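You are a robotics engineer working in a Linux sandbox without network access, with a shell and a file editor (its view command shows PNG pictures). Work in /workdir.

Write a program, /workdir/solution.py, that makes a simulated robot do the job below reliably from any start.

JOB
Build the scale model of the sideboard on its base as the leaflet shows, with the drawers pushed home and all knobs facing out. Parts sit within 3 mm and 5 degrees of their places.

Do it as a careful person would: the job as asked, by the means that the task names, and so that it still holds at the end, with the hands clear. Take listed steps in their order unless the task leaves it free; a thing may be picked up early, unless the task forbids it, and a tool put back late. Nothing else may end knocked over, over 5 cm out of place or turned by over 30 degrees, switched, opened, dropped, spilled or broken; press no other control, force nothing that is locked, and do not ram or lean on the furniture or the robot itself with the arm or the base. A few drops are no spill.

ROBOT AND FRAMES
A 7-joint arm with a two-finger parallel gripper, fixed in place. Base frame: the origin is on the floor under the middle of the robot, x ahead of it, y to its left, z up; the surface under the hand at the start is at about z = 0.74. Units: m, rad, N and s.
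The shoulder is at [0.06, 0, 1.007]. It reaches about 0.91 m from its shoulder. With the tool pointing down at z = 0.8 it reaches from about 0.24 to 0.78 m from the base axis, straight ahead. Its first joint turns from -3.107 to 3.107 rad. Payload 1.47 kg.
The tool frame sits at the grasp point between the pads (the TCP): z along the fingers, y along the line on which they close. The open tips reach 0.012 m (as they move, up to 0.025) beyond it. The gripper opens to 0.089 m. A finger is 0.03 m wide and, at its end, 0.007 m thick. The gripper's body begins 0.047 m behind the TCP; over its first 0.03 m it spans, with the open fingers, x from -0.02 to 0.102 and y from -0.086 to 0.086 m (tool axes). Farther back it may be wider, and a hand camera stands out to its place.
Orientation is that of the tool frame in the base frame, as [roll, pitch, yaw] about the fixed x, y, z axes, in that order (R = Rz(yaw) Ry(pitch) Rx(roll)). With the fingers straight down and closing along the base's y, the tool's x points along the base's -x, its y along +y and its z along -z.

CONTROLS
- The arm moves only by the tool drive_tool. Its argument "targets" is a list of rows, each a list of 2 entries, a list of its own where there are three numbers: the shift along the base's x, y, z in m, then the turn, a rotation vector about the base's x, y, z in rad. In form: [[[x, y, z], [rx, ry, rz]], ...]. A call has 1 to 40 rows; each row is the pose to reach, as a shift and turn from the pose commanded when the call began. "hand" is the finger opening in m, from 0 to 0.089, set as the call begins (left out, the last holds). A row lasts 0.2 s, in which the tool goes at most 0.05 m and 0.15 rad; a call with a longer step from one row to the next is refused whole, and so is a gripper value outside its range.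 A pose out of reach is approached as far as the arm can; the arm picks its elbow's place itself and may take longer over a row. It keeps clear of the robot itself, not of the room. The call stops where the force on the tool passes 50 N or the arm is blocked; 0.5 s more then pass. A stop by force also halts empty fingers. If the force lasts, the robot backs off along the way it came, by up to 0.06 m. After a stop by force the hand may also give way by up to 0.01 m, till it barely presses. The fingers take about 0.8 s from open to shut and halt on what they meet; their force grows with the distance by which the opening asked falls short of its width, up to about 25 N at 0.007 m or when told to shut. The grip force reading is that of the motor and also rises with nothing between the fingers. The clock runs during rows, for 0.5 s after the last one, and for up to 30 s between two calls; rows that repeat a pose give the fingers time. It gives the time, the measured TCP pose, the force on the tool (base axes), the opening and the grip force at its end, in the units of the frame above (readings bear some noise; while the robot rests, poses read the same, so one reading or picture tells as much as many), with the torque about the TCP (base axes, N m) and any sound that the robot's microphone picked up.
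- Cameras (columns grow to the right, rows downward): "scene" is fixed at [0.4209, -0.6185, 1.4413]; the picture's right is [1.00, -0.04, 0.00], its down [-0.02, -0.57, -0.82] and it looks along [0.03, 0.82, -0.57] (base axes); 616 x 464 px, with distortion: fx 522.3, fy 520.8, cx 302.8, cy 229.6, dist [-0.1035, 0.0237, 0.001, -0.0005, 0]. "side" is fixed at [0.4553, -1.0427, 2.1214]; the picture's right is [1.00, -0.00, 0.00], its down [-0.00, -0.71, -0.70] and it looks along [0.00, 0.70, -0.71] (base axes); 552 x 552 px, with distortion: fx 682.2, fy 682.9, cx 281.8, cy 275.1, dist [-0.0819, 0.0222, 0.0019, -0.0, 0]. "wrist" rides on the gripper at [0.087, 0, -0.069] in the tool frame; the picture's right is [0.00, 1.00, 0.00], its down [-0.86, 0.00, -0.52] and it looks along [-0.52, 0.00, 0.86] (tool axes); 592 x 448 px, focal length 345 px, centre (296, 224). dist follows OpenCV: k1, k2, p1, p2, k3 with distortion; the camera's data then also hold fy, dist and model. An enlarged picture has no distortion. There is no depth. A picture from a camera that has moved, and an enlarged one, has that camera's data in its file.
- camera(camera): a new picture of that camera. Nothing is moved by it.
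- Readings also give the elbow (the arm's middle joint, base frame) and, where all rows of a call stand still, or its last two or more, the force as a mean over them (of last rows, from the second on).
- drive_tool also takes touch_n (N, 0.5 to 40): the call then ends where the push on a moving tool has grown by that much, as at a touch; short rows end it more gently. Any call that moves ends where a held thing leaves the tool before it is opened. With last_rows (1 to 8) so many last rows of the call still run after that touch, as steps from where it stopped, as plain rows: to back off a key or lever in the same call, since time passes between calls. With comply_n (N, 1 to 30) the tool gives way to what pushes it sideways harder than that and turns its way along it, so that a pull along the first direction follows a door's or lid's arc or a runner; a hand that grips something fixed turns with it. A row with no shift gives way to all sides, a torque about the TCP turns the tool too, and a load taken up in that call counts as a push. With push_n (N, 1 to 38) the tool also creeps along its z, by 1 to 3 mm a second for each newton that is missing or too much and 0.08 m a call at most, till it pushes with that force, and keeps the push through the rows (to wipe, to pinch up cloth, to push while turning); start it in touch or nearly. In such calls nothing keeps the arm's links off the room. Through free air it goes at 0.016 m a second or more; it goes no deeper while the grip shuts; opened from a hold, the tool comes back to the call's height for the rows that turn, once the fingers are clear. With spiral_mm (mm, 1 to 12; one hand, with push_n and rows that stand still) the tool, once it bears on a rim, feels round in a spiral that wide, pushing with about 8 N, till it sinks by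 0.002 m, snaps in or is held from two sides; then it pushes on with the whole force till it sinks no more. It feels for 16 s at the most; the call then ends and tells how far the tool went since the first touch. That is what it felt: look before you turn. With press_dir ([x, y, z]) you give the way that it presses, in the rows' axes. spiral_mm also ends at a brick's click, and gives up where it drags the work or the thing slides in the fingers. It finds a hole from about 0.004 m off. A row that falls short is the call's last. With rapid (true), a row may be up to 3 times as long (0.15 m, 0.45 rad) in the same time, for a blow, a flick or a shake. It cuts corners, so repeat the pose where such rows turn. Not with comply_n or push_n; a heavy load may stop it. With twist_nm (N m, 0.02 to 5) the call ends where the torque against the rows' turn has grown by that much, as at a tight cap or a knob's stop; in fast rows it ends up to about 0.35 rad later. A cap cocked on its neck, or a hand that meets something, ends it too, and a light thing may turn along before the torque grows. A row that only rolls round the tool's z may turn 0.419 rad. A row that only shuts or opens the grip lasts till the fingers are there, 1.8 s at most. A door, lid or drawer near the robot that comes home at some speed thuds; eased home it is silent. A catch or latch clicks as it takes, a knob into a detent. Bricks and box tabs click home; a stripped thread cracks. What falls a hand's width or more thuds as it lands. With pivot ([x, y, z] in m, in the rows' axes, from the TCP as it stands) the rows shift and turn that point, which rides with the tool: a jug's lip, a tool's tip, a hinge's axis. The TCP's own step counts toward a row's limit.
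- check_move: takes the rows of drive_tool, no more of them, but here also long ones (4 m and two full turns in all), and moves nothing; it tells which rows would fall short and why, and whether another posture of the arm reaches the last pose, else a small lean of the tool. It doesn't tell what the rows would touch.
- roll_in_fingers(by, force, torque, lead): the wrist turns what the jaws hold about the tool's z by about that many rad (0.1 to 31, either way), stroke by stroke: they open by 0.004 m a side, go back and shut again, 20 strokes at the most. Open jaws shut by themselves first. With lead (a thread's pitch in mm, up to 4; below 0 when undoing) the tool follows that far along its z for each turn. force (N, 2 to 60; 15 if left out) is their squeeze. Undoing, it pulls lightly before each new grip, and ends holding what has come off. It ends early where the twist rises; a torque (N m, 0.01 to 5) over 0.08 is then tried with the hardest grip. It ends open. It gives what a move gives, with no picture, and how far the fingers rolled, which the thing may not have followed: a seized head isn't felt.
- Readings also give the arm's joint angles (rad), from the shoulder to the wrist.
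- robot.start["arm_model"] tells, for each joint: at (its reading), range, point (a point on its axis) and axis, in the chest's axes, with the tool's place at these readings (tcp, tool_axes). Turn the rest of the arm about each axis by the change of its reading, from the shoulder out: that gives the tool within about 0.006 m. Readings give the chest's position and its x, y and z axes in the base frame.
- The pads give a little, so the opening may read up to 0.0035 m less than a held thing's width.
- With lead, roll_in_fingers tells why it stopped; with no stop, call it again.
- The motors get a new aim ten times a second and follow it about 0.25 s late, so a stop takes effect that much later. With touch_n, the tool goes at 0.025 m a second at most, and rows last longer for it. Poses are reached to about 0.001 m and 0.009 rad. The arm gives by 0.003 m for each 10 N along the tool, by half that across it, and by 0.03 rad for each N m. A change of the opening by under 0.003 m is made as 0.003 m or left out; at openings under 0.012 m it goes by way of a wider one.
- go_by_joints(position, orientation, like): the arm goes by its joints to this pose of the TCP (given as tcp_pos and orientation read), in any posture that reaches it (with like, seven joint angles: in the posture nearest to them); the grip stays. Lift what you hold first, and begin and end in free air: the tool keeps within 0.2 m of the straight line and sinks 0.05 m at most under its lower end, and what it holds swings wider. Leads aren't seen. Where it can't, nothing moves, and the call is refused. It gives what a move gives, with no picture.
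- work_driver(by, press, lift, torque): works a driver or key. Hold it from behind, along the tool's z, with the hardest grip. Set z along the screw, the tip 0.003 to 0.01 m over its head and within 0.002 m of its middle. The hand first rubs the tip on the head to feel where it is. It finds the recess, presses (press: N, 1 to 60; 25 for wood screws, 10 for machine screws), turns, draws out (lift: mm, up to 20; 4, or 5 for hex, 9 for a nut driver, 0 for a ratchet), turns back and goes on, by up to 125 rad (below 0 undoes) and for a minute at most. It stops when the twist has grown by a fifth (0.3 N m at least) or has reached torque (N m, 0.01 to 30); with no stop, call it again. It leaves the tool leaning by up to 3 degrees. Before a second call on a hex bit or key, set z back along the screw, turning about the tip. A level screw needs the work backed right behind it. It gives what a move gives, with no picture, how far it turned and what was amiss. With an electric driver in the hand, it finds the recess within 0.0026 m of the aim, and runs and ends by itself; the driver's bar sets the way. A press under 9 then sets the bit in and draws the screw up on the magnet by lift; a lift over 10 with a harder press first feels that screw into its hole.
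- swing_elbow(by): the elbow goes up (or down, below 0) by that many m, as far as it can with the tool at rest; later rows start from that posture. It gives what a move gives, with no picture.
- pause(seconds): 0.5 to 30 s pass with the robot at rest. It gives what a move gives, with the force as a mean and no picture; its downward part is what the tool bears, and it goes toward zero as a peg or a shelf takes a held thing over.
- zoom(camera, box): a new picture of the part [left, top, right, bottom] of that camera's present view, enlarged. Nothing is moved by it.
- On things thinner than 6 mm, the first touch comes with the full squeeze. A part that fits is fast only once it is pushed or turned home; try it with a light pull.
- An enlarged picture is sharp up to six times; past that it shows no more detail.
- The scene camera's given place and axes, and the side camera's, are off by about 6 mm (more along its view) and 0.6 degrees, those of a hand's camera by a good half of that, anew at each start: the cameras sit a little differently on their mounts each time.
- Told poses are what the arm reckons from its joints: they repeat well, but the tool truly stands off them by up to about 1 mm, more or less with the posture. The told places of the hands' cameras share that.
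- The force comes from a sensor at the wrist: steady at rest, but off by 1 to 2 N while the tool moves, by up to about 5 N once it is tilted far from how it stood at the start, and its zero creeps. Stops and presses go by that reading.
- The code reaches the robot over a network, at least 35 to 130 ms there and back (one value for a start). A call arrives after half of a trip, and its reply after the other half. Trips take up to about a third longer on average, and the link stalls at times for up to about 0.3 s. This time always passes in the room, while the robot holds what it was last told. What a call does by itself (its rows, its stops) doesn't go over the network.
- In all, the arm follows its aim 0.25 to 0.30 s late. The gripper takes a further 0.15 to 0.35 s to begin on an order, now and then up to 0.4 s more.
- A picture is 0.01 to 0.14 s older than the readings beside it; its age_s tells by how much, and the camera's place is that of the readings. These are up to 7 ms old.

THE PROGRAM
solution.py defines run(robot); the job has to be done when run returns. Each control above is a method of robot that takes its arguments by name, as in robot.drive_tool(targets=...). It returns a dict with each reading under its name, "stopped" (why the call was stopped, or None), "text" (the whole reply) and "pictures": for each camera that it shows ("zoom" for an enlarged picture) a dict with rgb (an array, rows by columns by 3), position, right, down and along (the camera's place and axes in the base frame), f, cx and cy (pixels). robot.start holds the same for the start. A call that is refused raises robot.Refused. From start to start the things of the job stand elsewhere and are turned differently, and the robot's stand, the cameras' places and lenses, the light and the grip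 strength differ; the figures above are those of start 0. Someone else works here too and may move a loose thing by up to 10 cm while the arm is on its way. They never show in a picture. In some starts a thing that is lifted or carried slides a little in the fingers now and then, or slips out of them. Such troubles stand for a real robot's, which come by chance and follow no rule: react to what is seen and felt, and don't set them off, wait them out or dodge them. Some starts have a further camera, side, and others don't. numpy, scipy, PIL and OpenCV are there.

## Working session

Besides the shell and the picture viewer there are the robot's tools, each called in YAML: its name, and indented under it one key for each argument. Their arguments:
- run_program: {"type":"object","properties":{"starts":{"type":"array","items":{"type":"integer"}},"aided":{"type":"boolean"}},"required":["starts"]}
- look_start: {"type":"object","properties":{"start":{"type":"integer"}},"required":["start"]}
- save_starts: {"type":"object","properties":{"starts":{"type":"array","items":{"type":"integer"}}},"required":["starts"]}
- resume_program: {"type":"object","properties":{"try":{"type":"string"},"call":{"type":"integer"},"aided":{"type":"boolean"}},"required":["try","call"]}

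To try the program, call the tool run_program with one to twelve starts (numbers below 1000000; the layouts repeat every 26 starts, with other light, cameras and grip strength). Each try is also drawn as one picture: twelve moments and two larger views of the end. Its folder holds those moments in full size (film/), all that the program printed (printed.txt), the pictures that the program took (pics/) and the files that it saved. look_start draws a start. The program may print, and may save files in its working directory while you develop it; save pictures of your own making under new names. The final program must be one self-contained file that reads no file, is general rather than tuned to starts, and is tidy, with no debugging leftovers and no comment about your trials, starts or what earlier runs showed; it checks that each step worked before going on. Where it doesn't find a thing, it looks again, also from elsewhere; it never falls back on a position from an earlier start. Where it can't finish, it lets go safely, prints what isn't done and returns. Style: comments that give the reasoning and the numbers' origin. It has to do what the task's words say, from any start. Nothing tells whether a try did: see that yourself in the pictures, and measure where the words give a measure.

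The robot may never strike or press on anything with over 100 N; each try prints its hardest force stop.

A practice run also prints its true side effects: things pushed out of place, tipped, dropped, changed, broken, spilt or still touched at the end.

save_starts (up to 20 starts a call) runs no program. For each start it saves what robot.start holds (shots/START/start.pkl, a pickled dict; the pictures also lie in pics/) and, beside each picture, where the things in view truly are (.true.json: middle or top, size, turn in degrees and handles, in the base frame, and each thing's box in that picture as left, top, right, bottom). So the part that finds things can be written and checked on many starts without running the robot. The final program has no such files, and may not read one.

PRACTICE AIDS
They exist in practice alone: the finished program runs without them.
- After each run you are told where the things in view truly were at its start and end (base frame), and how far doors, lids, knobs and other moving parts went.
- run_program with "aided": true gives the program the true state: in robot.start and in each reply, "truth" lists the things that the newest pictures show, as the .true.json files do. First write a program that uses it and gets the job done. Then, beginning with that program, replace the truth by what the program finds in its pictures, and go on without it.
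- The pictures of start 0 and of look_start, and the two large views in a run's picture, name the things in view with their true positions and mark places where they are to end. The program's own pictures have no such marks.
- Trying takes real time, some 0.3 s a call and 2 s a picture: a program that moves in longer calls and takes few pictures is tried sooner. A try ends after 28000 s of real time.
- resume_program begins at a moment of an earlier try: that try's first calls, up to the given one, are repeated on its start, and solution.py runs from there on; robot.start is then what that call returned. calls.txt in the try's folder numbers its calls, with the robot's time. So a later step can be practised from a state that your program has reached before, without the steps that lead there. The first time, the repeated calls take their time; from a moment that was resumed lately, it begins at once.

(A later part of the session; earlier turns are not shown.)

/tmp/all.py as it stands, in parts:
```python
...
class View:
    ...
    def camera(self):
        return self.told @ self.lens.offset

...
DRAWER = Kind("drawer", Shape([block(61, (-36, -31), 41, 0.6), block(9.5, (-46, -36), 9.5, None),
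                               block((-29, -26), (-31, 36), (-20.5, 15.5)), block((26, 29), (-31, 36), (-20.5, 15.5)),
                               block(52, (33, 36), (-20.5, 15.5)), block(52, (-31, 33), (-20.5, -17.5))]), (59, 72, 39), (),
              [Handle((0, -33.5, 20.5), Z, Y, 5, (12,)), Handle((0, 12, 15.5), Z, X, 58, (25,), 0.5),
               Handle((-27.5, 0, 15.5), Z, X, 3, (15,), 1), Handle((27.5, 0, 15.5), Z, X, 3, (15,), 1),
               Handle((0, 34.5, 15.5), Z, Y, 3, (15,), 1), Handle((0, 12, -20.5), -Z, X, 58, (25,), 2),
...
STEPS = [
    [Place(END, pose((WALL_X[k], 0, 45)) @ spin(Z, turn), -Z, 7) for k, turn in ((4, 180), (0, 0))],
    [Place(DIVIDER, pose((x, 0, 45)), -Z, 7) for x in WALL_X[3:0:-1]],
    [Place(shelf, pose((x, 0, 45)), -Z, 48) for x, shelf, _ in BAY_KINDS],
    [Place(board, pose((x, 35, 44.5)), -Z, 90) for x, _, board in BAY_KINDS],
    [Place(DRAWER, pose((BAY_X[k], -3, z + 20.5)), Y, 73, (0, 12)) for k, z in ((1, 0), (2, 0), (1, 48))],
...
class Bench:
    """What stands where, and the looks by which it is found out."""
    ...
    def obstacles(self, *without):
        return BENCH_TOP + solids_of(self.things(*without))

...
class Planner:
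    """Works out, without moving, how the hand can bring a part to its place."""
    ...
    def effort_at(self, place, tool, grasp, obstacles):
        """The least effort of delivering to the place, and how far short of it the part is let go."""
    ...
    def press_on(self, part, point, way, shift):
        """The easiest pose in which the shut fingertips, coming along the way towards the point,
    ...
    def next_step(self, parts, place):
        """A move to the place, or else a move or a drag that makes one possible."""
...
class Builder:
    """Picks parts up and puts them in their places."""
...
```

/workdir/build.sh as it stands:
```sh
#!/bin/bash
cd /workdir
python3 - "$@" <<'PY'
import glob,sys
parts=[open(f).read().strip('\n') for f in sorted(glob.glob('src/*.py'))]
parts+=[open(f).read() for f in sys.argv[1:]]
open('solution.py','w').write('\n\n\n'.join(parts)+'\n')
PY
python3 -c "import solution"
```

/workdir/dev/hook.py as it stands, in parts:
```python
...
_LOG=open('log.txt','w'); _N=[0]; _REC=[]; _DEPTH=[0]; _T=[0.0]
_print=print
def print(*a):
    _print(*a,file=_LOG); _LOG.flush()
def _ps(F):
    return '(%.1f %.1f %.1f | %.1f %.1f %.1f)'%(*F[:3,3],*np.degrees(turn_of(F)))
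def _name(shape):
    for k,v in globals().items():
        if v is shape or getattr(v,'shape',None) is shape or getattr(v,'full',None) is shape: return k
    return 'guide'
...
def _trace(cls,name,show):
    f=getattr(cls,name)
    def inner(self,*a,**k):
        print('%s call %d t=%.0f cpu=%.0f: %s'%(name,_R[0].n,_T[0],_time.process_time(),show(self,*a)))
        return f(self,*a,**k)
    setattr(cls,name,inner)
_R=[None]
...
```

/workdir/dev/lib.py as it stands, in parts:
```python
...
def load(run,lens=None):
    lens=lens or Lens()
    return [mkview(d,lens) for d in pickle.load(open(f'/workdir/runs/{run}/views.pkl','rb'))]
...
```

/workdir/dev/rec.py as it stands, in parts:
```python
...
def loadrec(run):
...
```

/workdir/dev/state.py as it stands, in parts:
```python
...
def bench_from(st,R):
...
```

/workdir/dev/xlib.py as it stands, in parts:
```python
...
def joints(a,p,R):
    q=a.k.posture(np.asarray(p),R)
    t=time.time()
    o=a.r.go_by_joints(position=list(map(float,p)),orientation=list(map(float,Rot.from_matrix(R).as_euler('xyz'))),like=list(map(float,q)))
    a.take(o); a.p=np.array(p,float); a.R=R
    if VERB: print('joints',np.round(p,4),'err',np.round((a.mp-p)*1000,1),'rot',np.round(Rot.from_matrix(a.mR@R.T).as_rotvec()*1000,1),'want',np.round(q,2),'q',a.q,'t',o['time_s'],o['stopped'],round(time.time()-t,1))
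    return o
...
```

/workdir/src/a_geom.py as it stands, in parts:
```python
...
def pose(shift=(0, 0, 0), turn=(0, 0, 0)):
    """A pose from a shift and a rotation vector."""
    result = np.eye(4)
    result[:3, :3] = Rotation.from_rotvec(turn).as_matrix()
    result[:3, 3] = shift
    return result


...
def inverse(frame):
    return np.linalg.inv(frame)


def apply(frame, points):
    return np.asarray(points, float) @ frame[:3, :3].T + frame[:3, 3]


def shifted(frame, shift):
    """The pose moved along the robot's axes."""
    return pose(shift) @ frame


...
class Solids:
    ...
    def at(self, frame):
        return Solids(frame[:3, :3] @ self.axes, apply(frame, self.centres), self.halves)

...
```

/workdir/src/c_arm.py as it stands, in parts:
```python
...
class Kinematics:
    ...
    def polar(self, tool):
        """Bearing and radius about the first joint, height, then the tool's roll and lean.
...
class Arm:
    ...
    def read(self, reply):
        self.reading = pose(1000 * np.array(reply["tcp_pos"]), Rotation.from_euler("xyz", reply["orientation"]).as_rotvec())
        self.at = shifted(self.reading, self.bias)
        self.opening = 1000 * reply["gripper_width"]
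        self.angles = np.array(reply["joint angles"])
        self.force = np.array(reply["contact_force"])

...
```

```bash
cd /workdir && cat src/f_job.py
```

```text
# ---------------------------------------------------------------------------- planning

def way_out(tool):
    """The steepest way up that runs along the pads."""
    way = Z - tool[2, 1] * tool[:3, 1]
    return way / np.linalg.norm(way)


class Move:
    """A part, the grasp on it, and the pose in which it is to be let go at a place."""

    def __init__(self, part, grasp, place, goal):
        self.part, self.grasp, self.place, self.goal = part, grasp, place, goal


class Drag:
    """A part, the pose in which the shut fingertips bear on it, and the shift that frees it."""

    def __init__(self, part, tool, shift):
        self.part, self.tool, self.shift = part, tool, shift


class Planner:
    """Works out, without moving, how the hand can bring a part to its place."""

    def __init__(self, joints, bench):
        self.joints, self.bench = joints, bench

    def effort(self, tool, openings, obstacles, way=-Z, stroke=0.0):
        """What it costs the hand to come to this pose along the way and to leave it upwards."""
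        # Leaning by more than about 65 degrees, the wrist would come down to the bench.
        if tool[2, 2] > -0.4 or min(map(self.joints.spare_reach, (tool, shifted(tool, -way * (stroke + 20))))) < 2:
            return np.inf
        body, least = sum((fingers(opening) for opening in openings), HAND_BODY), 5.0
        for shift in (0 * Z, 10 * way_out(tool), 25 * way_out(tool), -way * stroke / 2):
            least = body.at(shifted(tool, shift)).gap(obstacles, least)
            if least < 0.6:
                return np.inf
        return 0.3 * max(0.0, 3 - least) + self.joints.strain(tool)

    def effort_at(self, place, tool, grasp, obstacles):
        """The least effort of delivering to the place, and how far short of it the part is let go."""
        for short in place.shorts:
            effort = self.effort(shifted(tool, -short * place.way), (grasp.width, grasp.release), obstacles,
                                 place.way, place.stroke - short)
            if effort < np.inf:
                break
        return effort, short

    def direct(self, parts, places, limit=np.inf):
        """The easiest move of one of the parts to one of the places, or None."""
        best = None
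        for part in parts if places else ():
            obstacles = self.bench.obstacles(part)
            for grasp in itertools.takewhile(lambda grasp: grasp.cost < limit, part.kind.grasps):
                taking = grasp.cost + self.effort(part.frame @ grasp.tool, (grasp.width, grasp.opening), obstacles)
                if taking < limit and hand(grasp.opening - 2).at(grasp.tool).gap(part.shape.solids) > 0:
                    for place, turn in itertools.product(places, part.kind.alike):
                        cost = taking + self.effort_at(place, place.frame @ turn @ grasp.closed, grasp, obstacles)[0]
                        if cost < limit:
                            best, limit = Move(part, grasp, place, place.frame @ turn), cost
        return best

    def easy_from(self, part, frame, place, limit):
        """Whether the part could go straight to the place if it lay at this pose."""
        kept, part.frame = part.frame, frame
        move = self.direct([part], [place], limit)
        part.frame = kept
        return move is not None

    def stages(self, kind, rests):
        """Places where a part can be set down to be taken anew: free spots of its holder, and bare bench."""
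        for holder in self.bench.holders:
            for spot, turn in itertools.product(holder.kind.spots if kind in holder.kind.kinds else (), (0, 180)):
                frame = holder.frame @ spot @ spin(Z, turn)
                if all(np.linalg.norm((frame - part.frame)[:2, 3]) > 12 for part in self.bench.parts):
                    yield Place(kind, frame, -Z, 18, holder=holder)
        middles = itertools.islice(self.bench.bare_spots(np.linalg.norm(kind.size) / 2 + 8), 8 if rests else 0)
        for middle, turn, rest in itertools.product(middles, range(0, 360, 45), rests):
            yield Place(kind, pose(middle) @ spin(Z, turn) @ resting(kind.shape, rest), -Z, 3)

    def drag(self, parts, place):
        """The shortest drag after which one of the parts can go straight to the place, or None."""
        for length, part, angle in itertools.product((20, 35, 55, 80, 110), parts, range(-90, 270, 45)):
            way = (self.bench.base.frame @ spin(Z, angle))[:3, 0]
            others = solids_of(self.bench.things(part))
            room = min(part.solids().gap(others) - 0.5, 4.0)
            # It goes 10 mm further than needed, since it may lag behind the fingers.
            shift = (length + 10) * way
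            if (all(part.solids().at(pose(share * shift)).gap(others) > room for share in np.linspace(0.2, 1, 5))
                    and self.bench.inside(part.frame[:3, 3] + shift) > 25
                    and self.easy_from(part, shifted(part.frame, length * way), place, 3.0)):
                tool = self.press_on(part, part.frame[:3, 3], -Z, shift)
                if tool is not None:
                    return Drag(part, tool, shift)
        return None

    def press_on(self, part, point, way, shift):
        """The easiest pose in which the shut fingertips, coming along the way towards the point,
        meet the part, and from which they are free to make the shift; or None."""
        obstacles, best, limit = self.bench.obstacles(part).grown(1.5), None, np.inf
        for lean, turn, axis in itertools.product((0, -15, 15, -30, 30), range(0, 360, 90), (X, Y)):
            tool = spin(Z, heading(part.frame[:3, 0]) + turn) @ spin(X, 180) @ spin(axis, lean)
            corners = fingers(0.0).at(tool).corners().reshape(-1, 3)
            tip = corners[corners[:, 2] < corners[:, 2].min() + 0.5].mean(0)
            tool = touching(shifted(tool, point - tip), way, 0.0, part.solids())
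            cost = abs(lean) / 20 + (axis is Y) + sum(self.effort(shifted(tool, share * shift), (0.0,), obstacles)
                                                      for share in (0, 0.5, 1))
            if cost < limit:
                best, limit = tool, cost
        return best

    def next_step(self, parts, place):
        """A move to the place, or else a move or a drag that makes one possible."""
        kind = place.kind
        step = (self.direct(parts, [place])
                or self.direct(parts, [stage for stage in self.stages(kind, kind.rests[:1])
                                       if self.easy_from(parts[0], stage.frame, place, 1.0)])
                or self.drag(parts, place)
                # A part that lies upside down is turned over in two quarter turns.
                or self.direct(parts, list(self.stages(kind, kind.rests[1:]))))
        if step is None:
            raise Trouble(f"no {kind.name} can be taken so that it goes in its place")
        return step


# ---------------------------------------------------------------------------- the job

class Builder:
    """Picks parts up and puts them in their places."""

    def __init__(self, arm, bench):
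        self.arm, self.bench, self.planner = arm, bench, Planner(arm.joints, bench)
        # The part in the hand, the grasp on it, its pose in the tool frame and where it came from.
        self.part = self.grasp = self.held = self.origin = None

    def holding(self):
        return self.part is not None and abs(self.arm.opening - self.grasp.width) < 2.0

    # ------------------------------------------------------------------------ seeing

    def look_round(self, part, place, frame):
        """Views of the part, at about this pose, and its place; also the hand's error against the place.

        The arm's own idea of its pose is off by up to 1 mm, differently in each posture, and the
        fixed cameras' by as much. So each view is first shifted to agree with the things round
        the place. The fixed cameras matter: the hand's camera sees a pinched board edge on.
        """
        points = (part.shape.solids.at(frame) + part.shape.solids.at(place.frame)).corners()
        guides = [place.holder] if place.holder else [self.bench.base] + [
            wall for wall in self.bench.parts if wall.seated and wall.kind in (END, DIVIDER)]
        guide = Shape.joined([(thing.shape, inverse(place.frame) @ thing.frame) for thing in guides])
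        blockers = self.bench.obstacles(part, *guides) + part.shape.solids.at(frame)
        views, errors = [self.arm.look(points)] + self.bench.watch(points), []
        for view in views:
            fit = refine([view], guide, place.frame, leeway(1, 1, 0.3, 0.03, 0.03, 0.15), blockers)
            errors.append(place.frame @ inverse(fit.frame) if fit.score > 0.6 else np.eye(4))
            view.told = errors[-1] @ view.told
        views[0].robot = views[0].robot.at(errors[0])
        return views, errors[0]

    def look_in_hand(self, place):
        """Measures how the part sits between the pads; gives the shift of the place, as the arm reckons."""
        part = self.part
        if not self.holding():
            raise Trouble(f"the {part.kind.name} has left the fingers")
        views, error = self.look_round(part, place, self.arm.at @ self.held)
        tool, others = error @ self.arm.at, self.bench.obstacles(part)
        pivot = tool @ pose((tip_reach(self.grasp.width) - self.grasp.depth / 2) * Z)
        spread = leeway(1.0, 0.7, 1.0, 0.7, 1.0, 0.7)
        fit = refine(views, part.shape, tool @ self.held, spread, others, pivot)
        # Between flat pads it can only slide along them and turn about their normal.
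        for span, turn, step in ((10, 15, 1.0), (26, 60, 2.0)):
            if step == 1.0 or fit.score < 0.7:
                slid = locate(views, part.shape, tool @ self.held, leeway(span, 0, span, 0, turn, 0), step * spread,
                              others, pivot, step)
                fit = slid if slid.score > fit.score + 0.03 else fit
        if fit.score < 0.55:
            raise Trouble(f"the {part.kind.name} does not sit in the hand as it should")
        self.held = inverse(tool) @ fit.frame
        return inverse(error)

    def come_over(self, part, tool, height, opening):
        """Goes over the tool pose and measures the part from there; gives the pose, moved with the part."""
        arm, before = self.arm, part.frame
        hover = arm.joints.within_reach(shifted(tool, height * way_out(tool)))
        stations = [hover]
        if part.kind is PLANK:
            # Its ends are out of sight from the middle.
            stations.insert(0, arm.joints.within_reach(shifted(hover, 150 * hover[:3, 0] * (1, 1, 0) + 70 * Z)))
        views = []
        for station in stations:
            arm.travel(station, self.bench.obstacles(), opening=opening)
            views.append(arm.look(part.solids().corners()))
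        fit = locate(views, part.shape, part.frame, leeway(6, 6, 0, 0, 0, 4), leeway(2, 2, 0.4, 0.5, 0.5, 1.5),
                     self.bench.obstacles(part))
        if fit.score < 0.7:
            raise Trouble(f"the {part.kind.name} is not where it was")
        part.frame = fit.frame
        return part.frame @ inverse(before) @ tool

    def look_at_seat(self, part, place):
        """Measures a part that has been let go at its place."""
        arm = self.arm
        arm.go(arm.joints.within_reach(shifted(arm.aim, 30 * Z)), hand=max(arm.opening, 50.0) / 1000)
        views, _ = self.look_round(part, place, place.frame)
        along = np.abs(place.way @ place.frame[:3, :3])
        fit = locate(views, part.shape, place.frame, leeway(*(2 + 11 * along), 0, 1.2, 0), leeway(*(1 + along), 1, 1, 1),
                     self.bench.obstacles(part), place.frame)
        print(f"  seated: {apply(inverse(place.frame), fit.frame[:3, 3]).round(1)} {angle_between(fit.frame, place.frame):.1f} {fit.score:.2f} proud {place.proud(fit.frame, part.shape.points).max():.1f}")  # DEV
        if fit.score < 0.6 or not place.holds(fit.frame):
            raise Trouble(f"the {part.kind.name} is not in its place")
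        part.frame = fit.frame

    # ------------------------------------------------------------------------ handling

    def pick(self, part, grasp, place):
        """Takes the part and lifts it free; from inside the place, it is drawn out the way it went in."""
        arm = self.arm
        tool = self.come_over(part, part.frame @ grasp.tool, grasp.depth + 35, grasp.opening)
        stopped = arm.go(shifted(tool, (grasp.depth + 5) * way_out(tool)))
        if not stopped and fingers(grasp.width).at(tool).gap(BENCH_TOP) < 1.5:
            # A thin part leaves no room for error in height, so the bench is felt for. The fingers
            # grow longer as they close.
            arm.feel(shifted(tool, -8 * Z), 3.0)
            tool = shifted(arm.aim, (0.6 - tool[2, 2] * (tip_reach(grasp.width) - tip_reach(grasp.opening))) * Z)
            arm.go(tool)
        elif stopped or arm.feel(tool) > 1.0:
            raise Trouble(f"the fingers met something on their way to the {part.kind.name}")
        # 12 mm under the width gives the full squeeze, and keeps the tips off the bench if they miss.
        arm.grip(grasp.width - 12 if grasp.width > 24 else 0.0)
        self.part, self.grasp, self.held = part, grasp, inverse(grasp.closed)
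        if not self.holding():
            raise Trouble(f"the fingers did not close on the {part.kind.name}")
        if place.holds(part.frame):
            stuck = arm.feel(shifted(tool, -(place.stroke + 5) * place.way), 8.0)
        else:
            self.origin = Place(part.kind, part.frame, -Z, 18, holder=self.bench.holder_of(part))
            stuck = arm.go(shifted(tool, 20 * Z), 10.0)
        if stuck:
            raise Trouble(f"the {part.kind.name} did not come free")

    def drag(self, part, tool, shift):
        """Slides the part over the bench under the fingertips, whose rubber grips better than the bench."""
        arm = self.arm
        tool = self.come_over(part, tool, 40, 0.0)
        arm.go(shifted(tool, 6 * Z))
        arm.feel(shifted(tool, -3 * Z), 4.0)
        start = arm.aim
        arm.rub(arm.line(shifted(start, shift), 5.0), 6.0)
        part.frame = shifted(part.frame, (arm.at - start)[:3, 3] * (1, 1, 0))
        arm.go(shifted(arm.aim, 25 * Z))

    def slide_in(self, tool, way, beyond):
        """Feels along the way to the tool pose, giving way to chamfers; gives how far short it ends."""
        arm, unloaded = self.arm, self.arm.force
        for _ in range(4):
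            left = arm.feel(shifted(tool, beyond * way)) - beyond
            if left < 1.2:
                break
            # Pressed 2 mm further, about 5 N, a chamfer pushes towards the opening.
            stop = arm.aim
            arm.follow([shifted(stop, 2.0 * way)] * 2)
            push = arm.force - unloaded
            aside = push - (push @ way) * way
            print(f"  left {left:.1f} push {(push @ tool[:3, :3]).round(1)}")  # DEV
            if np.linalg.norm(aside) < 0.8 and -push @ way > 1.5:
                break
            nudge = 0.5 * aside / max(np.linalg.norm(aside), 0.8)
            tool = shifted(tool, nudge)
            arm.go(shifted(stop, nudge - way))
        return left

    def put(self, place, goal):
        """Brings the held part along the place's way, by touch, and lets it go."""
        arm, part, obstacles = self.arm, self.part, self.bench.obstacles(self.part)

        def tool_at(shift, back):
            return shifted(shift @ goal @ inverse(self.held), place.lift - back * place.way)

        arm.travel(tool_at(np.eye(4), place.stroke + 25), obstacles, part.shape.solids.at(self.held))
        shift = self.look_in_hand(place)
        across = [axis for axis in goal[:3, :3].T if abs(axis @ place.way) < 0.5]
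        # Clearances and chamfers take up about 1 mm, so after two misses it is tried that far to each side.
        for offset in ((0, 0), (0, 0), (1, 0), (-1, 0), (0, 1), (0, -1)):
            for _ in range(3):
                if arm.go(tool_at(shift, place.stroke + 4)):
                    raise Trouble(f"the {part.kind.name} touched something")
                shift = shifted(self.look_in_hand(place), np.dot(offset, across))
                if distance(tool_at(shift, place.stroke + 4), arm.aim) < 2.0:
                    break
            effort, short = self.planner.effort_at(place, goal @ inverse(self.held), self.grasp, obstacles)
            if effort == np.inf:
                raise Trouble(f"the {part.kind.name} has slid too far in the fingers")
            arm.go(tool_at(shift, place.stroke + 3))
            # The walls are loose, and would tip if a drawer were pushed far beyond home.
            left = self.slide_in(tool_at(shift, short), place.way, 0.0 if short else 2.0 if place.lift.any() else 3.5)
            print(f"  left {left:.1f} short {short}")  # DEV
            if left < 1.2:
                self.release(shifted(goal, -short * place.way))
                return
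        raise Trouble(f"the {part.kind.name} does not go in")

    def release(self, frame):
        arm = self.arm
        arm.grip(self.grasp.release)
        self.part.frame, self.part = frame, None
        arm.go(shifted(arm.aim, (self.grasp.depth + 6) * way_out(arm.aim)), 15.0)

    def push_home(self, part, place):
        """Pushes the part where it stands proudest, with shut fingertips; gives how far short it stays."""
        arm, kind = self.arm, part.kind
        # A drawer is pushed by its knob, and the others on top: in the middle, or at an end that is up.
        points = [(0, -46, -3)] if kind is DRAWER else [kind.size * (x, 0, 0.5) for x in (0, -0.35, 0.35)]
        proud = place.proud(part.frame, points)
        point = points[proud.argmax() if np.ptp(proud) > 2 else 0]
        back = -(proud.max() + 6) * place.way
        seen, part.frame = part.frame, place.frame
        home = self.planner.press_on(part, apply(place.frame, point), place.way, back)
        part.frame = seen
        if home is None:
            raise Trouble(f"the fingers cannot get at the {kind.name}")
        arm.travel(shifted(home, back), self.bench.obstacles(), opening=0.0)
        left = arm.feel(shifted(home, 2 * place.way), 4.0) - 2
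        print(f"  pushed {left:.1f}")  # DEV
        if left > 1.5 and kind is PLANK:
            # It rests on the tenons. Turns 1 mm apart cannot pass over their 1.2 mm chamfers.
            arm.rub([shifted(arm.aim, spin(Z, 360 * radius)[:3, 0] * radius) for radius in np.linspace(0.5, 3.5, 36)], 5.0)
            left = (home - arm.at)[:3, 3] @ place.way
            print(f"  rubbed {left:.1f}")  # DEV
        arm.go(shifted(home, back), 15.0)
        return left

    def seat(self, part, place):
        """Sees that a part at its place is home, and pushes it if it is not."""
        def proud():
            return place.proud(part.frame, part.shape.points).max()

        for _ in range(3):
            felt_home = proud() > 1.0 and self.push_home(part, place) < 1.5
            self.look_at_seat(part, place)
            # The pictures tell the depth to about 1.5 mm; a touch is surer.
            if proud() < (4.0 if felt_home else 2.2):
                part.frame, part.seated = place.frame, True
                return
        raise Trouble(f"the {part.kind.name} does not go home")

    def put_back(self):
        """Returns the held part to where it came from; if it does not go in there, it is set on top."""
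        arm = self.arm
        try:
            self.put(self.origin, self.origin.frame)
        except Trouble:
            if self.holding():
                tool = self.origin.frame @ inverse(self.held)
                arm.travel(shifted(tool, 50 * Z), self.bench.obstacles(self.part), self.part.shape.solids.at(self.held))
                arm.feel(shifted(tool, -10 * Z))
                self.release(arm.at @ self.held)

    def recover(self, part, place):
        """Frees the hand and finds out where the part is now."""
        arm = self.arm
        spot = (arm.at @ self.held if self.part else part.frame)[:3, 3]
        if self.holding():
            inside = place.holds(arm.at @ self.held)
            if arm.feel(shifted(arm.aim, -place.way * place.stroke if inside else 20 * Z), 8.0) > 5:
                self.release(arm.at @ self.held)
            else:
                self.put_back()
            spot = (arm.at @ self.held if self.part else part.frame)[:3, 3]
        self.part = None
        arm.go(arm.joints.within_reach(shifted(arm.aim, 40 * way_out(arm.aim))), 15.0)
        self.bench.find_again(part, spot)

    def fill(self, place):
        """Brings a part home to the place, and begins anew from wherever a mishap leaves it."""
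        parts = [part for part in self.bench.parts if part.kind is place.kind and not part.seated]
        part, tried_seating = parts[0], False
        for _ in range(16):
            try:
                inside = place.holds(part.frame)
                tried_seating = inside and not tried_seating
                if tried_seating:
                    self.seat(part, place)
                    return
                step = self.planner.next_step([part] if inside else parts, place)
                part = step.part
                if isinstance(step, Drag):
                    self.drag(part, step.tool, step.shift)
                else:
                    self.pick(part, step.grasp, place)
                    self.put(step.place, step.goal)
            except Trouble as trouble:
                print(f"Trying again: {trouble}.")
                self.recover(part, place)
        raise Trouble(f"the {place.kind.name} could not be brought home")


def run(robot):
    arm = Arm(robot)
    bench = Bench(arm)
    builder, places = Builder(arm, bench), [place for step in STEPS for place in step]
    try:
        arm.unfold()
        bench.survey()
        while places:
            builder.fill(places[0].at(bench.base.frame))
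            places.pop(0)
    except (Trouble, robot.Refused) as trouble:
        print(f"Stopped: {trouble}. Not in place: {', '.join(place.kind.name for place in places)}.")
        with contextlib.suppress(Trouble, robot.Refused):
            if builder.holding():
                builder.put_back()
    else:
        print("The sideboard is built.")
    with contextlib.suppress(Trouble, robot.Refused):
        arm.rise(TABLE + 300)
```

```bash
cd /workdir && cat dev/hook.py dev/t_find.py dev/state.py dev/lib.py dev/rec.py dev/dropview.py dev/drop.py dev/brief.sh; ls runs
```

```text
# ---- dev hook
import pickle as _pickle, sys as _sys, traceback as _tb, time as _time
_LOG=open('log.txt','w'); _N=[0]; _REC=[]; _DEPTH=[0]; _T=[0.0]
_print=print
def print(*a):
    _print(*a,file=_LOG); _LOG.flush()
def _ps(F):
    return '(%.1f %.1f %.1f | %.1f %.1f %.1f)'%(*F[:3,3],*np.degrees(turn_of(F)))
def _name(shape):
    for k,v in globals().items():
        if v is shape or getattr(v,'shape',None) is shape or getattr(v,'full',None) is shape: return k
    return 'guide'
def _wrap(fn):
    def inner(views,shape,start,*a,**k):
        _DEPTH[0]+=1
        try: fit=fn(views,shape,start,*a,**k)
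        finally: _DEPTH[0]-=1
        caller=_sys._getframe(1).f_code.co_name
        if _DEPTH[0]==0 and caller not in ('detect','fit_from','<genexpr>'):
            print('    #%d %s %s %s pics %s score %.2f shown %d d=%s'%(len(_REC),caller,fn.__name__,_name(shape),[v.number for v in views][-3:],fit.score,fit.shown,_ps(inverse(start)@fit.frame)))
            _REC.append(dict(caller=caller,fn=fn.__name__,views=[v.number for v in views],shape=_name(shape),start=start,args=[_plain(x) for x in a],kw={n:_plain(x) for n,x in k.items()},frame=fit.frame,tolds=[v.told for v in views],guide=_plain(shape) if _name(shape)=='guide' and len(shape.points)<4000 else None))
        return fit
    return inner
def _plain(x):
    if isinstance(x,Solids): return ('Solids',x.axes,x.centres,x.halves)
    if isinstance(x,Shape): return ('Shape',_plain(x.solids),*[getattr(x,n).astype(np.float32) for n in ('points','tangents','normals','chamfers','weights')])
    return x
refine=_wrap(refine); locate=_wrap(locate)
_VIEWS=[]; _vinit=View.__init__
_LENSES=[]
def _init(self,picture,lens,robot=Solids()):
    _vinit(self,picture,lens,robot); self.number=len(_VIEWS)
    if lens not in _LENSES: _LENSES.append(lens)
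    _VIEWS.append(dict(png=cv2.imencode('.jpg',picture['rgb'],[1,97,cv2.IMWRITE_JPEG_SAMPLING_FACTOR,cv2.IMWRITE_JPEG_SAMPLING_FACTOR_444])[1],told=self.told,f=self.focal,c=self.centre,robot=_plain(robot),lens=_LENSES.index(lens),call=_R[0].n))
View.__init__=_init
_CALLS=[]
class _Robot:
    def __init__(s,r): s.r=r; s.start=r.start; s.Refused=r.Refused; s.n=0
    def __getattr__(s,name):
        f=getattr(s.r,name)
        def call(**k):
            rep=f(**k); s.n+=1; _T[0]=rep.get('time_s',_T[0])
            _CALLS.append((s.n,name,k,{a:b for a,b in rep.items() if a not in ('pictures','truth')}))
            if rep.get('stopped'): print('      call %d t=%.0f %s stopped: %s F=%s w=%.1f'%(s.n,_T[0],name,rep['stopped'][:150],rep.get('contact_force'),1000*rep.get('gripper_width',0)))
            extra=[l for l in rep.get('text','').split('\n') if any(w in l.lower() for w in ('sound','heard','short','thud','click'))]
            if extra and not rep.get('stopped'): print('      call %d t=%.0f text: %s'%(s.n,_T[0],' | '.join(extra)[:200]))
            return rep
        return call
def _trace(cls,name,show):
    f=getattr(cls,name)
    def inner(self,*a,**k):
        print('%s call %d t=%.0f cpu=%.0f: %s'%(name,_R[0].n,_T[0],_time.process_time(),show(self,*a)))
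        return f(self,*a,**k)
    setattr(cls,name,inner)
_R=[None]
_trace(Builder,'pick',lambda s,p,g:'%s at %s cost %.2f tool %s'%(p.kind.name,_ps(p.frame),g.cost,np.round(s.arm.joints.polar(p.frame@g.tool))))
_trace(Builder,'put',lambda s,p,g:'%s w=%.1f q=%s'%(_ps(inverse(s.bench.base.frame)@g),s.arm.opening,s.arm.angles.round(1)))
_trace(Builder,'fill',lambda s,p:'===== %s lens %s'%(p.kind.name,_ps(s.arm.camera.lens.offset)))
_trace(Builder,'drag',lambda s,p,t,sh:'%s at %s by %s tool %s'%(p.kind.name,_ps(inverse(s.bench.base.frame)@p.frame),sh.round(),np.round(s.arm.joints.polar(t))))
_trace(Bench,'find_again',lambda s,p:'%s at %s'%(p.kind.name,_ps(p.frame)))
_STATES=[]
def _state(b):
    return dict(base=b.base.frame,fixtures=[(_name(t.shape),t.frame) for t in b.fixtures],green=b.green,top=b.top,
        parts=[(_name(p.shape),p.frame,b.fixtures.index(p.holder) if p.holder else None,p.place is not None) for p in b.parts])
_fill=Builder.fill
def _fill2(self,place):
    _STATES.append(_state(self.bench))
    try: _fill(self,place)
    except Trouble as t:
        print('Trouble (gave up):',t); _print('gave up:',t)
        self.arm.grip(min(89,self.arm.opening+15)); self.part=None
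        self.arm.go(self.arm.joints.within_reach(shifted(self.arm.aim,80*Z)))
        self.bench.parts=[p for p in self.bench.parts if p is not _LAST[0] or p.place]
Builder.fill=_fill2
_LAST=[None]; _recover=Builder.recover
def _recover2(self,part):
    _LAST[0]=part; _print('trouble t=%.0f %s'%(_T[0],_sys.exc_info()[1])[:110] if False else ('trouble t=%.0f %s'%(_T[0],_sys.exc_info()[1]))[:120])
    _R[0].camera(camera='scene')
    _recover(self,part)
Builder.recover=_recover2
_run=run
def run(robot):
    _R[0]=_Robot(robot)
    try: _run(_R[0])
    except Exception:
        t=_tb.format_exc(); print(t); _print(t[-400:])
    finally:
        _pickle.dump(dict(views=_VIEWS,rec=_REC,states=_STATES,lenses=[l.offset for l in _LENSES],calls=_CALLS,start={k:v for k,v in robot.start.items() if k!="pictures"}),open('rec.pkl','wb'))
        _print('end t=%.0f cpu=%.0f'%(_T[0],_time.process_time()))
from dev.state import *
from dev.dropview import drops
import multiprocessing as mp, io, contextlib
def one(job):
    run,k=job
    V,rec,R=loadrec(run); D=drops(run); d=D[k]
    b=bench_from(d['state'],R); part=b.parts[d['part']]
    views=[V[i] for i in d['views']][:NV]
    middle=np.r_[d['last'][:2,3],TABLE+45]
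    t=time.process_time(); out=io.StringIO()
    with contextlib.redirect_stdout(out): ok=b.search_near(views,part,middle)
    tr=d['truth']; tr=tr['things'] if isinstance(tr,dict) else tr
    c=part.solids().corners().reshape(-1,3); loc=apply(inverse(part.frame),c); c=apply(part.frame,(loc.min(0)+loc.max(0))/2)
    cand=[o for o in (tr or []) if part.kind.name.split()[-1] in o['name']]
    e=min([(round(float(np.linalg.norm(1000*np.array(o['centre'])-c)),1),o['tilt']) for o in cand] or [None])
    im=draw(views[4 if len(views)>4 else 0],[part],1,b.obstacles(part)); h,w=im.shape[:2]
    im=cv2.resize(im[h//8:h*7//8,w//8:w*7//8],(400,300),interpolation=cv2.INTER_AREA); cv2.putText(im,f'{run[-2:]}.{k} {ok}',(3,14),0,0.5,(255,255,0),1)
    sc=[x.split(',')[:2] for x in out.getvalue().replace('np.float64','').split('((')[1:]]
    return f"{run[-2:]}.{k} {part.kind.name:16} {ok} err {e} tilt {np.degrees(np.arccos(abs(part.frame[2,2]))):.0f} {' '.join(a[:-1]+'/'+b.strip() for a,b in sc)} {time.process_time()-t:.0f}s",im,part.frame,[p.frame for p in b.parts]
NV=int(os.environ.get('NV',6))
if __name__=='__main__':
    cv2.setNumThreads(1)
    jobs=[(r,k) for r in sys.argv[1:] for k in range(len(drops(r)))]
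    with mp.Pool(mp.cpu_count()) as p: res=p.map(one,jobs,1)
    for r in res: print(r[0])
    pickle.dump(list(zip(jobs,res)),open('/tmp/found.pkl','wb'))
from dev.rec import *
class FakeArm: pass
def bench_from(st,R):
    b=Bench.__new__(Bench); b.arm=FakeArm(); b.arm.joints=Kinematics(R['start']); b.cameras=[]
    b.green,b.top=st['green'],st['top']; b.fixtures=[]; b.holders=[]; b.parts=[]
    for n,f in st['fixtures']:
        g=globals()[n]
        if isinstance(g,Holder): b.holders.append(Part(g,f))
        else: b.fixtures.append(Thing(g,f))
    b.base=b.fixtures[0]
    for n,f,*r in st['parts']:
        p=Part(globals()[n],f); p.seated=r[-1]; b.parts.append(p)
    return b
import sys,pickle,json,time,glob,os
sys.path.insert(0,'/workdir')
import numpy as np, cv2
from mont import mont
SRC=['a_geom','b_vision','c_arm']+[os.path.basename(f)[:-3] for f in sorted(glob.glob('/workdir/src/[d-z]_*.py'))]
exec(compile('\n\n'.join(open(f'/workdir/src/{n}.py').read() for n in SRC),'/tmp/all.py','exec'))
open('/tmp/all.py','w').write('\n\n'.join(open(f'/workdir/src/{n}.py').read() for n in SRC))
def mkview(d,lens,opening=89.):
    t=d['told']
    return View(dict(rgb=d['rgb'],f=d['f'],cx=d['c'][0],cy=d['c'][1],right=t[:3,0],down=t[:3,1],along=t[:3,2],position=t[:3,3]/1000),lens,d.get('opening',opening))
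def load(run,lens=None):
    lens=lens or Lens()
    return [mkview(d,lens) for d in pickle.load(open(f'/workdir/runs/{run}/views.pkl','rb'))]
def truth(s):
    f=glob.glob(f'/workdir/shots/{s}/pics/*side.true.json')
    out={}
    for g in glob.glob(f'/workdir/shots/{s}/pics/*.true.json'):
        t=json.load(open(g))
        if len(t)>len(out): out=t
    return out
def draw(view,things,scale=2,blockers=None,cols=((255,0,0),(0,255,255),(255,255,0),(255,0,255))):
    img=cv2.resize(np.clip(view.image,0,255).astype(np.uint8),None,fx=scale,fy=scale,interpolation=cv2.INTER_CUBIC)
    for k,t in enumerate(things):
        pts,n,w=view.edges(t.shape,t.frame,blockers or Solids())
        px=(view.pixels(apply(inverse(view.camera)@t.frame,pts))+0.5)*scale-0.5
        for p in px: cv2.circle(img,(int(round(p[0]*16)),int(round(p[1]*16))),12,cols[k%len(cols)],-1,cv2.LINE_AA,4)
    return img
def ps(F):
    e=Rotation.from_matrix(F[:3,:3]).as_euler('xyz',degrees=True)
    return '(%.1f %.1f %.1f | %.1f %.1f %.1f)'%(*F[:3,3],*e)
from dev.lib import *
def loadrec(run):
    R=pickle.load(open(f'/workdir/runs/{run}/rec.pkl','rb'))
    lenses=[Lens() for l in R['lenses']]
    for l,o in zip(lenses,R['lenses']): l.offset=o
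    class L:
        def __getitem__(s,i):
            d=R['views'][i]; t=d['told']
            v=View(dict(rgb=cv2.imdecode(d['png'],1),f=d['f'],cx=d['c'][0],cy=d['c'][1],right=t[:3,0],down=t[:3,1],along=t[:3,2],position=t[:3,3]/1000),lenses[d['lens']],unplain(d['robot'])); v.number=i
            return v
        def __len__(s): return len(R['views'])
        def of(s,r):
            vs=[s[i] for i in r['views']]
            for v,t in zip(vs,r['tolds']): v.told=t
            return vs
    return L(),R['rec'],R
def unplain(x):
    if isinstance(x,tuple) and x and isinstance(x[0],str):
        if x[0]=='Solids': return Solids(*x[1:])
        s=Shape.__new__(Shape); s.solids=unplain(x[1]); s.points,s.tangents,s.normals,s.chamfers,s.weights=[a.astype(float) for a in x[2:]]
        return s
    return x
def shape_of(r):
    if r['shape']=='guide': return unplain(r['guide'])
    g=globals()[r['shape']]
    return g if isinstance(g,Shape) else g.shape
def blockers_of(r): return [unplain(x) for x in r['args'] if isinstance(x,tuple) and isinstance(x[0],str)][0]
if __name__=='__main__':
    run=sys.argv[1]; V,rec,R=loadrec(run)
    ims=[]
    for a in sys.argv[2:]:
        if a[0]=='r':
            r=rec[int(a[1:])]
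            ims+=[draw(v,[Thing(shape_of(r),r['frame'])],1,blockers_of(r)) for v in V.of(r)[-3:]]
        else: ims.append(V[int(a)].image.astype(np.uint8))
    ims=[cv2.resize(i,(592,448)) for i in ims]
    mont(ims,'v/a.png',min(3,len(ims)) if len(ims)!=4 else 2,1.0 if len(ims)<=6 else 0.8)
from dev.rec import *
def drops(run): return pickle.load(open(f'/workdir/runs/{run}/drops.pkl','rb'))
if __name__=='__main__':
    ims=[]
    for run in sys.argv[2:]:
        V,rec,R=loadrec(run)
        for k,d in enumerate(drops(run)):
            name=d['state']['parts'][d['part']][0]
            if any(w in name for w in sys.argv[1].split(',')):
                im=V[d['views'][4]].image.astype(np.uint8)
                h,w=im.shape[:2]; im=cv2.resize(im[h//8:h*7//8,w//8:w*7//8],(320,240),interpolation=cv2.INTER_AREA)
                cv2.putText(im,f"{run[-2:]}.{k} {name} h{d['h']:.0f} k{d['k']:.1f}",(3,14),0,0.45,(255,255,0),1,cv2.LINE_AA)
                ims.append(im)
    mont(ims,'v/a.png',4,1.0)
# ---- dev: drop experiment (opens the fingers in the air, to collect rest poses)
_DROPS=[]
def _run(robot):
    arm = Arm(robot); bench = Bench(arm); arm.unfold(); bench.survey(); b = Builder(arm, bench)
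    rng=np.random.default_rng(int(abs(bench.base.frame[0,3]*1000))%100000+_SEED)
    walls=[p for p in bench.parts if p.kind in (END,DIVIDER)]
    boards=[p for p in bench.parts if p.kind in (DOOR,WIDE_BOARD,NARROW_BOARD)]
    shelves=[p for p in bench.parts if p.kind in (WIDE_SHELF,NARROW_SHELF)]
    drawers=[p for p in bench.parts if p.kind is DRAWER]
    i=rng.integers(2); j=rng.integers(3)
    todo=[walls[i],walls[3+rng.integers(2)],boards[j],boards[j+3],shelves[0],shelves[3]]+drawers[:2]
    for part in todo:
        try:
            obs=bench.obstacles(part)
            g=min(grasps_for(part),key=lambda g:g.cost+b.planner.effort(part.frame@g.tool,(g.width,g.opening),obs))
            b.pick(part,g)
            h=rng.uniform(30,135)
            up=arm.joints.within_reach(shifted(arm.aim,h*Z))
            arm.go(up)
            k=rng.uniform(0,1)
            arm.go(arm.joints.within_reach(shifted(up,np.r_[rng.normal(0,5*k,2),0])@pose(turn=np.radians(rng.normal(0,4*k,3)))))
            last=arm.at@b.held
            arm.grip(g.opening); b.part=None
            arm.go(arm.joints.within_reach(shifted(arm.aim,(150-h)*Z)))
            spot=np.r_[last[:2,3],TABLE+40]
            box=Solids.of([block(240,240,(-40,80))]).at(pose(spot)).corners()
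            views=[bench.look_at(spot,330,slants=(sl,0,15),rolls=(ro,0)) for sl,ro in ((0,0),(31,90),(31,0),(31,-90))]+bench.watch(box,0)
            rep=robot.r.camera(camera='wrist')
            _DROPS.append(dict(part=bench.parts.index(part),last=last,h=h,k=k,views=[v.number for v in views],state=_state(bench),truth=rep.get('truth')))
        except Trouble as t:
            print('Trouble',t); _print('trouble',t)
            arm.grip(min(89,arm.opening+15)); arm.go(arm.joints.within_reach(shifted(arm.aim,80*Z)))
    _pickle.dump(_DROPS,open('drops.pkl','wb'))
_SEED=0
#!/bin/bash
# short digest of a run's log
grep -E "fill call|left|pushed|Trouble|drag call|find_again|seated|text:" /workdir/runs/$1/log.txt | sed -E 's/fill call ([0-9]+) t=([0-9]+) cpu=[0-9]+: ===== ([a-z ]+) lens.*/\n[\1] \3:/; s/ short 0(\.0)?$//; s/  +/ /g; s/ moment .*//' | tr '\n' '~' | sed 's/~~/\n/g; s/~/;/g' | cut -c1-${2:-420}
002_start0
003_start0
004_start0
005_start0
006_start0
007_start0
007_start1
007_start10
007_start11
007_start2
007_start3
007_start4
007_start5
007_start6
007_start7
007_start8
007_start9
008_start0
009_start0
010_start0
011_start0
011_start3
012_start1
012_start2
012_start3
012_start4
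012_start5
012_start6
013_start2
013_start4
014_start26
014_start28
014_start29
014_start31
015_start31
016_start31
```

```bash
cd /workdir && python3 - <<'E'
import re
s=open('dev/hook.py').read()
a=s.index("_trace(Builder,'pick'"); b=s.index("_run=run")
s=s[:a]+'''_trace(Builder,'pick',lambda s,p,g,pl:'%s at %s cost %.2f w %.0f tool %s'%(p.kind.name,_ps(p.frame),g.cost,g.width,np.round(s.arm.joints.polar(p.frame@g.tool))))
_trace(Builder,'put',lambda s,p,g:'%s w=%.1f q=%s'%(_ps(inverse(s.bench.base.frame)@g),s.arm.opening,s.arm.angles.round(1)))
_trace(Builder,'fill',lambda s,p:'===== %s lens %s'%(p.kind.name,_ps(s.arm.camera.lens.offset)))
_trace(Builder,'drag',lambda s,p,t,sh:'%s at %s by %s tool %s'%(p.kind.name,_ps(inverse(s.bench.base.frame)@p.frame),sh.round(),np.round(s.arm.joints.polar(t))))
_trace(Builder,'push_home',lambda s,p,pl:'%s'%(p.kind.name))
_trace(Builder,'put_back',lambda s:'')
_trace(Arm,'unfold',lambda s:'q=%s'%s.angles.round(1))
_trace(Bench,'find_again',lambda s,p,spot:'%s at %s spot %s'%(p.kind.name,_ps(p.frame),np.round(spot)))
_STATES=[]
def _state(b):
    return dict(base=b.base.frame,fixtures=[(_name(t.shape),t.frame) for t in b.fixtures+b.holders],green=b.green,top=b.top,
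        parts=[(_name(p.shape),p.frame,p.seated) for p in b.parts])
_fill=Builder.fill
def _fill2(self,place):
    _STATES.append(_state(self.bench))
    _fill(self,place)
Builder.fill=_fill2
_DROPS=[]; _search_near=Bench.search_near
def _search_near2(self,views,part,middle,*a):
    _DROPS.append(dict(part=self.parts.index(part),last=pose(middle),h=0,k=0,views=[v.number for v in views],state=_state(self),truth=None))
    _pickle.dump(_DROPS,open('drops.pkl','wb'))
    ok=_search_near(self,views,part,middle,*a)
    print('  search_near pics',[v.number for v in views],ok,_ps(part.frame),'cpu=%.0f'%_time.process_time())
    return ok
Bench.search_near=_search_near2
_recover=Builder.recover
def _recover2(self,part,place):
    _print(('trouble t=%.0f %s'%(_T[0],_sys.exc_info()[1]))[:120])
    _R[0].camera(camera='scene')
    _recover(self,part,place)
Builder.recover=_recover2
'''+s[b:]
s=s.replace('''def print(*a):
    _print(*a,file=_LOG); _LOG.flush()''','''def print(*a):
    _print(*a,file=_LOG); _LOG.flush()
    if str(a[0]).startswith(('Stopped','The sideboard')): _print(*a)''')
open('dev/hook.py','w').write(s)
b=open('build.sh').read()
b=b.replace("parts+=[open(f)","if len(sys.argv)==1: parts=['\\n'.join(l for l in p.split('\\n') if not l.endswith('# DEV')) for p in parts]\nparts+=[open(f)")
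open('build.sh','w').write(b)
d=open('dev/brief.sh').read()
d=d.replace('left|pushed|Trouble|','left|pushed|rubbed|Trying|Stopped|put_back|search_near|')
open('dev/brief.sh','w').write(d)
E
cat > dev/t_plan.py <<'E'
from dev.state import *
import multiprocessing as mp
def one(run):
    V,rec,R=loadrec(run); out=[run]
    b=bench_from(R['states'][0],R); pl=Planner(b.arm.joints,b)
    for place in [p for st in STEPS for p in st]:
        place=place.at(b.base.frame)
        for it in range(4):
            t=time.process_time()
            parts=[p for p in b.parts if p.kind is place.kind and not p.seated]
            try: s=pl.next_step(parts,place)
            except Trouble as e: out.append(f'{place.kind.name}: TROUBLE {e} {time.process_time()-t:.1f}s'); parts[0].frame,parts[0].seated=place.frame,True; break
            dt=time.process_time()-t
            if isinstance(s,Drag):
                out.append(f'{place.kind.name}: drag {s.shift.round()} {b.arm.joints.polar(s.tool).round()} {dt:.1f}s'); s.part.frame=shifted(s.part.frame,s.shift)
            elif s.place is not place:
                out.append(f'{place.kind.name}: stage {ps(s.goal)} cost {s.grasp.cost:.1f} {dt:.1f}s'); s.part.frame=s.goal
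            else:
                e,short=pl.effort_at(place,s.goal@s.grasp.closed,s.grasp,b.obstacles(s.part))
                txt=f'{place.kind.name}: c{s.grasp.cost:.1f} e{e:.1f} short {short} {dt:.1f}s'
                s.part.frame,s.part.seated=place.frame,True
                kind=place.kind
                pts=[(0,-46,-3)] if kind is DRAWER else [kind.size*(x,0,0.5) for x in (0,-0.35,0.35)]
                txt+=' push '+''.join('-' if pl.press_on(s.part,apply(place.frame,p),place.way,-(short+6)*place.way) is None else '+' for p in pts)
                out.append(txt); break
    return out
if __name__=='__main__':
    with mp.Pool(2) as p:
        for o in p.map(one,sys.argv[1:],1): print(' | '.join(o),'\n')
E
export OMP_NUM_THREADS=1 OPENBLAS_NUM_THREADS=1; time python3 -m dev.t_plan 013_start2 013_start4; for r in runs/*; do python3 -c "
import pickle,sys
try:
    R=pickle.load(open('$r/rec.pkl','rb')); print('$r',len(R.get('states',[])))
except Exception as e: pass"; done
```

```text
013_start2 | end: c0.0 e0.0 short 0.0 0.0s push +++ | end: c0.0 e0.0 short 0.0 0.0s push +++ | divider: c0.0 e0.0 short 0.0 0.1s push +++ | divider: c0.0 e0.0 short 0.0 0.0s push +++ | divider: c0.0 e0.0 short 0.0 0.0s push +++ | wide shelf: c0.0 e0.0 short 0.0 0.1s push +++ | narrow shelf: c0.0 e0.0 short 0.0 0.1s push +-- | narrow shelf: c0.4 e0.0 short 0.0 0.0s push +-- | wide shelf: c0.0 e0.0 short 0.0 0.0s push +++ | wide backboard: c0.0 e0.0 short 0.0 0.2s push +++ | narrow backboard: c0.0 e0.0 short 0.0 0.2s push +++ | narrow backboard: c0.0 e0.0 short 0.0 0.0s push +++ | wide backboard: c0.0 e0.0 short 0.0 0.0s push +++ | drawer: c0.0 e0.4 short 12 0.1s push + | drawer: c0.0 e0.4 short 12 0.0s push + | drawer: c0.4 e0.0 short 0 0.0s push + | door: c0.0 e0.0 short 0.0 0.1s push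 +++ | door: c0.0 e0.0 short 0.0 0.0s push +++ | top plank: c0.0 e0.3 short 0.0 0.0s push +++ | top plank: drag [-32. -32.   0.] [ 39. 399. 776. -80.   3. -15.] 1.4s | top plank: c1.0 e0.6 short 5.0 0.4s push +++ 

013_start4 | end: c0.0 e0.0 short 0.0 0.1s push +++ | end: c0.0 e0.0 short 0.0 0.0s push +++ | divider: c0.0 e0.0 short 0.0 0.1s push +++ | divider: c0.0 e0.0 short 0.0 0.0s push +++ | divider: c0.0 e0.0 short 0.0 0.0s push +++ | wide shelf: c0.0 e0.0 short 0.0 0.1s push +++ | narrow shelf: c0.0 e0.0 short 0.0 0.1s push +-- | narrow shelf: c0.0 e0.0 short 0.0 0.0s push +-- | wide shelf: c0.0 e0.0 short 0.0 0.0s push +++ | wide backboard: c0.0 e0.0 short 0.0 0.2s push +++ | narrow backboard: c0.0 e0.0 short 0.0 0.2s push +++ | narrow backboard: c0.0 e0.0 short 0.0 0.0s push +++ | wide backboard: c0.0 e0.0 short 0.0 0.0s push +++ | drawer: c0.0 e0.4 short 12 0.1s push + | drawer: c0.4 e0.4 short 12 0.0s push + | drawer: stage (110.0 562.1 760.5 | 0.0 0.0 90.0) cost 1.4 0.7s | drawer: c0.0 e0.0 short 0 0.0s push + | door: c0.0 e0.0 short 0.0 0.1s push +++ | door: c0.0 e0.0 short 0.0 0.0s push +++ | top plank: c0.0 e0.3 short 0.0 0.0s push +++ | top plank: c1.9 e0.6 short 5.0 0.2s push +++ 

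runs/008_start0 0
runs/009_start0 0
runs/011_start0 20
runs/011_start3 0
runs/012_start1 20
runs/012_start2 20
runs/012_start3 20
runs/012_start4 20
runs/012_start5 20
runs/012_start6 20
runs/013_start2 20
runs/013_start4 20
runs/014_start26 0
runs/014_start28 0
runs/014_start29 0
runs/014_start31 0
runs/015_start31 1
runs/016_start31 1
real	0m49.656s
user	1m36.345s
sys	0m0.161s
```

```bash
cd /workdir && export OMP_NUM_THREADS=1 OPENBLAS_NUM_THREADS=1; time python3 -m dev.t_plan 012_start1 012_start3 012_start5 012_start6 | tr '|' '\n' | grep -vE "e0.0 short 0.0 0..s push \+\+\+" ; ./build.sh dev/hook.py
```

```text
multiprocessing.pool.RemoteTraceback: 
"""
Traceback (most recent call last):
  File "/workdir/dev/t_plan.py", line 4, in one
    V,rec,R=loadrec(run); out=[run]
            ~~~~~~~^^^^^
  File "/workdir/dev/rec.py", line 4, in loadrec
    lenses=[Lens() for l in R['lenses']]
                            ~^^^^^^^^^^
KeyError: 'lenses'
"""

The above exception was the direct cause of the following exception:

Traceback (most recent call last):
  File "/workdir/dev/t_plan.py", line 29, in <module>
    for o in p.map(one,sys.argv[1:],1): print(' | '.join(o),'\n')
             ~~~~~^^^^^^^^^^^^^^^^^^^^
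KeyError: 'lenses'

real	0m0.749s
user	0m0.649s
sys	0m0.154s
```

```bash
cd /workdir && sed -i "s/V,rec,R=loadrec(run); out=\[run\]/R=pickle.load(open(f'runs\/{run}\/rec.pkl','rb')); out=[run]/" dev/t_plan.py && export OMP_NUM_THREADS=1 OPENBLAS_NUM_THREADS=1; time python3 -m dev.t_plan 012_start1 012_start3 012_start5 012_start6 | tr '|' '\n' | grep -vE "e0.0 short 0.0 0..s push \+\+\+" ; ./build.sh dev/hook.py
```

```text
012_start1 
 narrow shelf: c0.0 e0.0 short 0.0 0.1s push +-- 
 narrow shelf: c2.5 e0.0 short 0.0 0.1s push +-- 
 drawer: c0.0 e0.4 short 12 0.1s push + 
 drawer: c0.4 e0.4 short 12 0.2s push + 
 drawer: c1.5 e0.0 short 0 0.0s push + 
 top plank: c0.0 e0.3 short 0.0 0.0s push +++ 
 top plank: drag [-21. -21.   0.] [ 52. 441. 775. -90.   0.   0.] 1.0s 
 top plank: c1.0 e0.6 short 5.0 0.3s push +++ 

012_start3 
 narrow shelf: c0.0 e0.0 short 0.0 0.1s push +-- 
 narrow shelf: c0.0 e0.0 short 0.0 0.0s push +-- 
 drawer: c0.0 e0.4 short 12 0.1s push + 
 drawer: c0.0 e0.5 short 12 0.0s push + 
 drawer: c1.5 e0.0 short 0 0.0s push + 
 top plank: c0.0 e0.3 short 0.0 0.1s push +++ 
 top plank: drag [-45.  -0.   0.] [-21. 353. 775. -69.  -0.   0.] 1.2s 
 top plank: c1.0 e0.6 short 5.0 0.3s push +++ 

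012_start5 
 narrow shelf: c0.0 e0.0 short 0.0 0.0s push +-- 
 narrow shelf: c0.0 e0.0 short 0.0 0.0s push +-- 
 drawer: c0.0 e0.4 short 12 0.1s push + 
 drawer: c0.0 e0.4 short 12 0.1s push + 
 drawer: c0.0 e0.0 short 0 0.0s push + 
 top plank: c0.0 e0.3 short 0.0 0.1s push +++ 
 top plank: drag [-45.  -0.   0.] [ -2. 332. 774.  90.  -0.  -0.] 1.3s 
 top plank: c1.0 e0.6 short 5.0 0.4s push +++ 

012_start6 
 narrow shelf: c0.0 e0.0 short 0.0 0.0s push +-- 
 narrow shelf: c0.0 e0.0 short 0.0 0.0s push +-- 
 drawer: c0.0 e0.4 short 12 0.1s push + 
 drawer: c0.0 e0.4 short 12 0.1s push + 
 drawer: c2.2 e0.1 short 0 0.0s push + 
 top plank: c0.0 e0.3 short 0.0 0.0s push +++ 
 top plank: drag [-21. -21.  -0.] [ 44. 394. 775.  91.   0.  -0.] 1.1s 
 top plank: c1.0 e0.6 short 5.0 0.3s push +++ 

real	1m38.376s
user	3m13.994s
sys	0m0.138s
```

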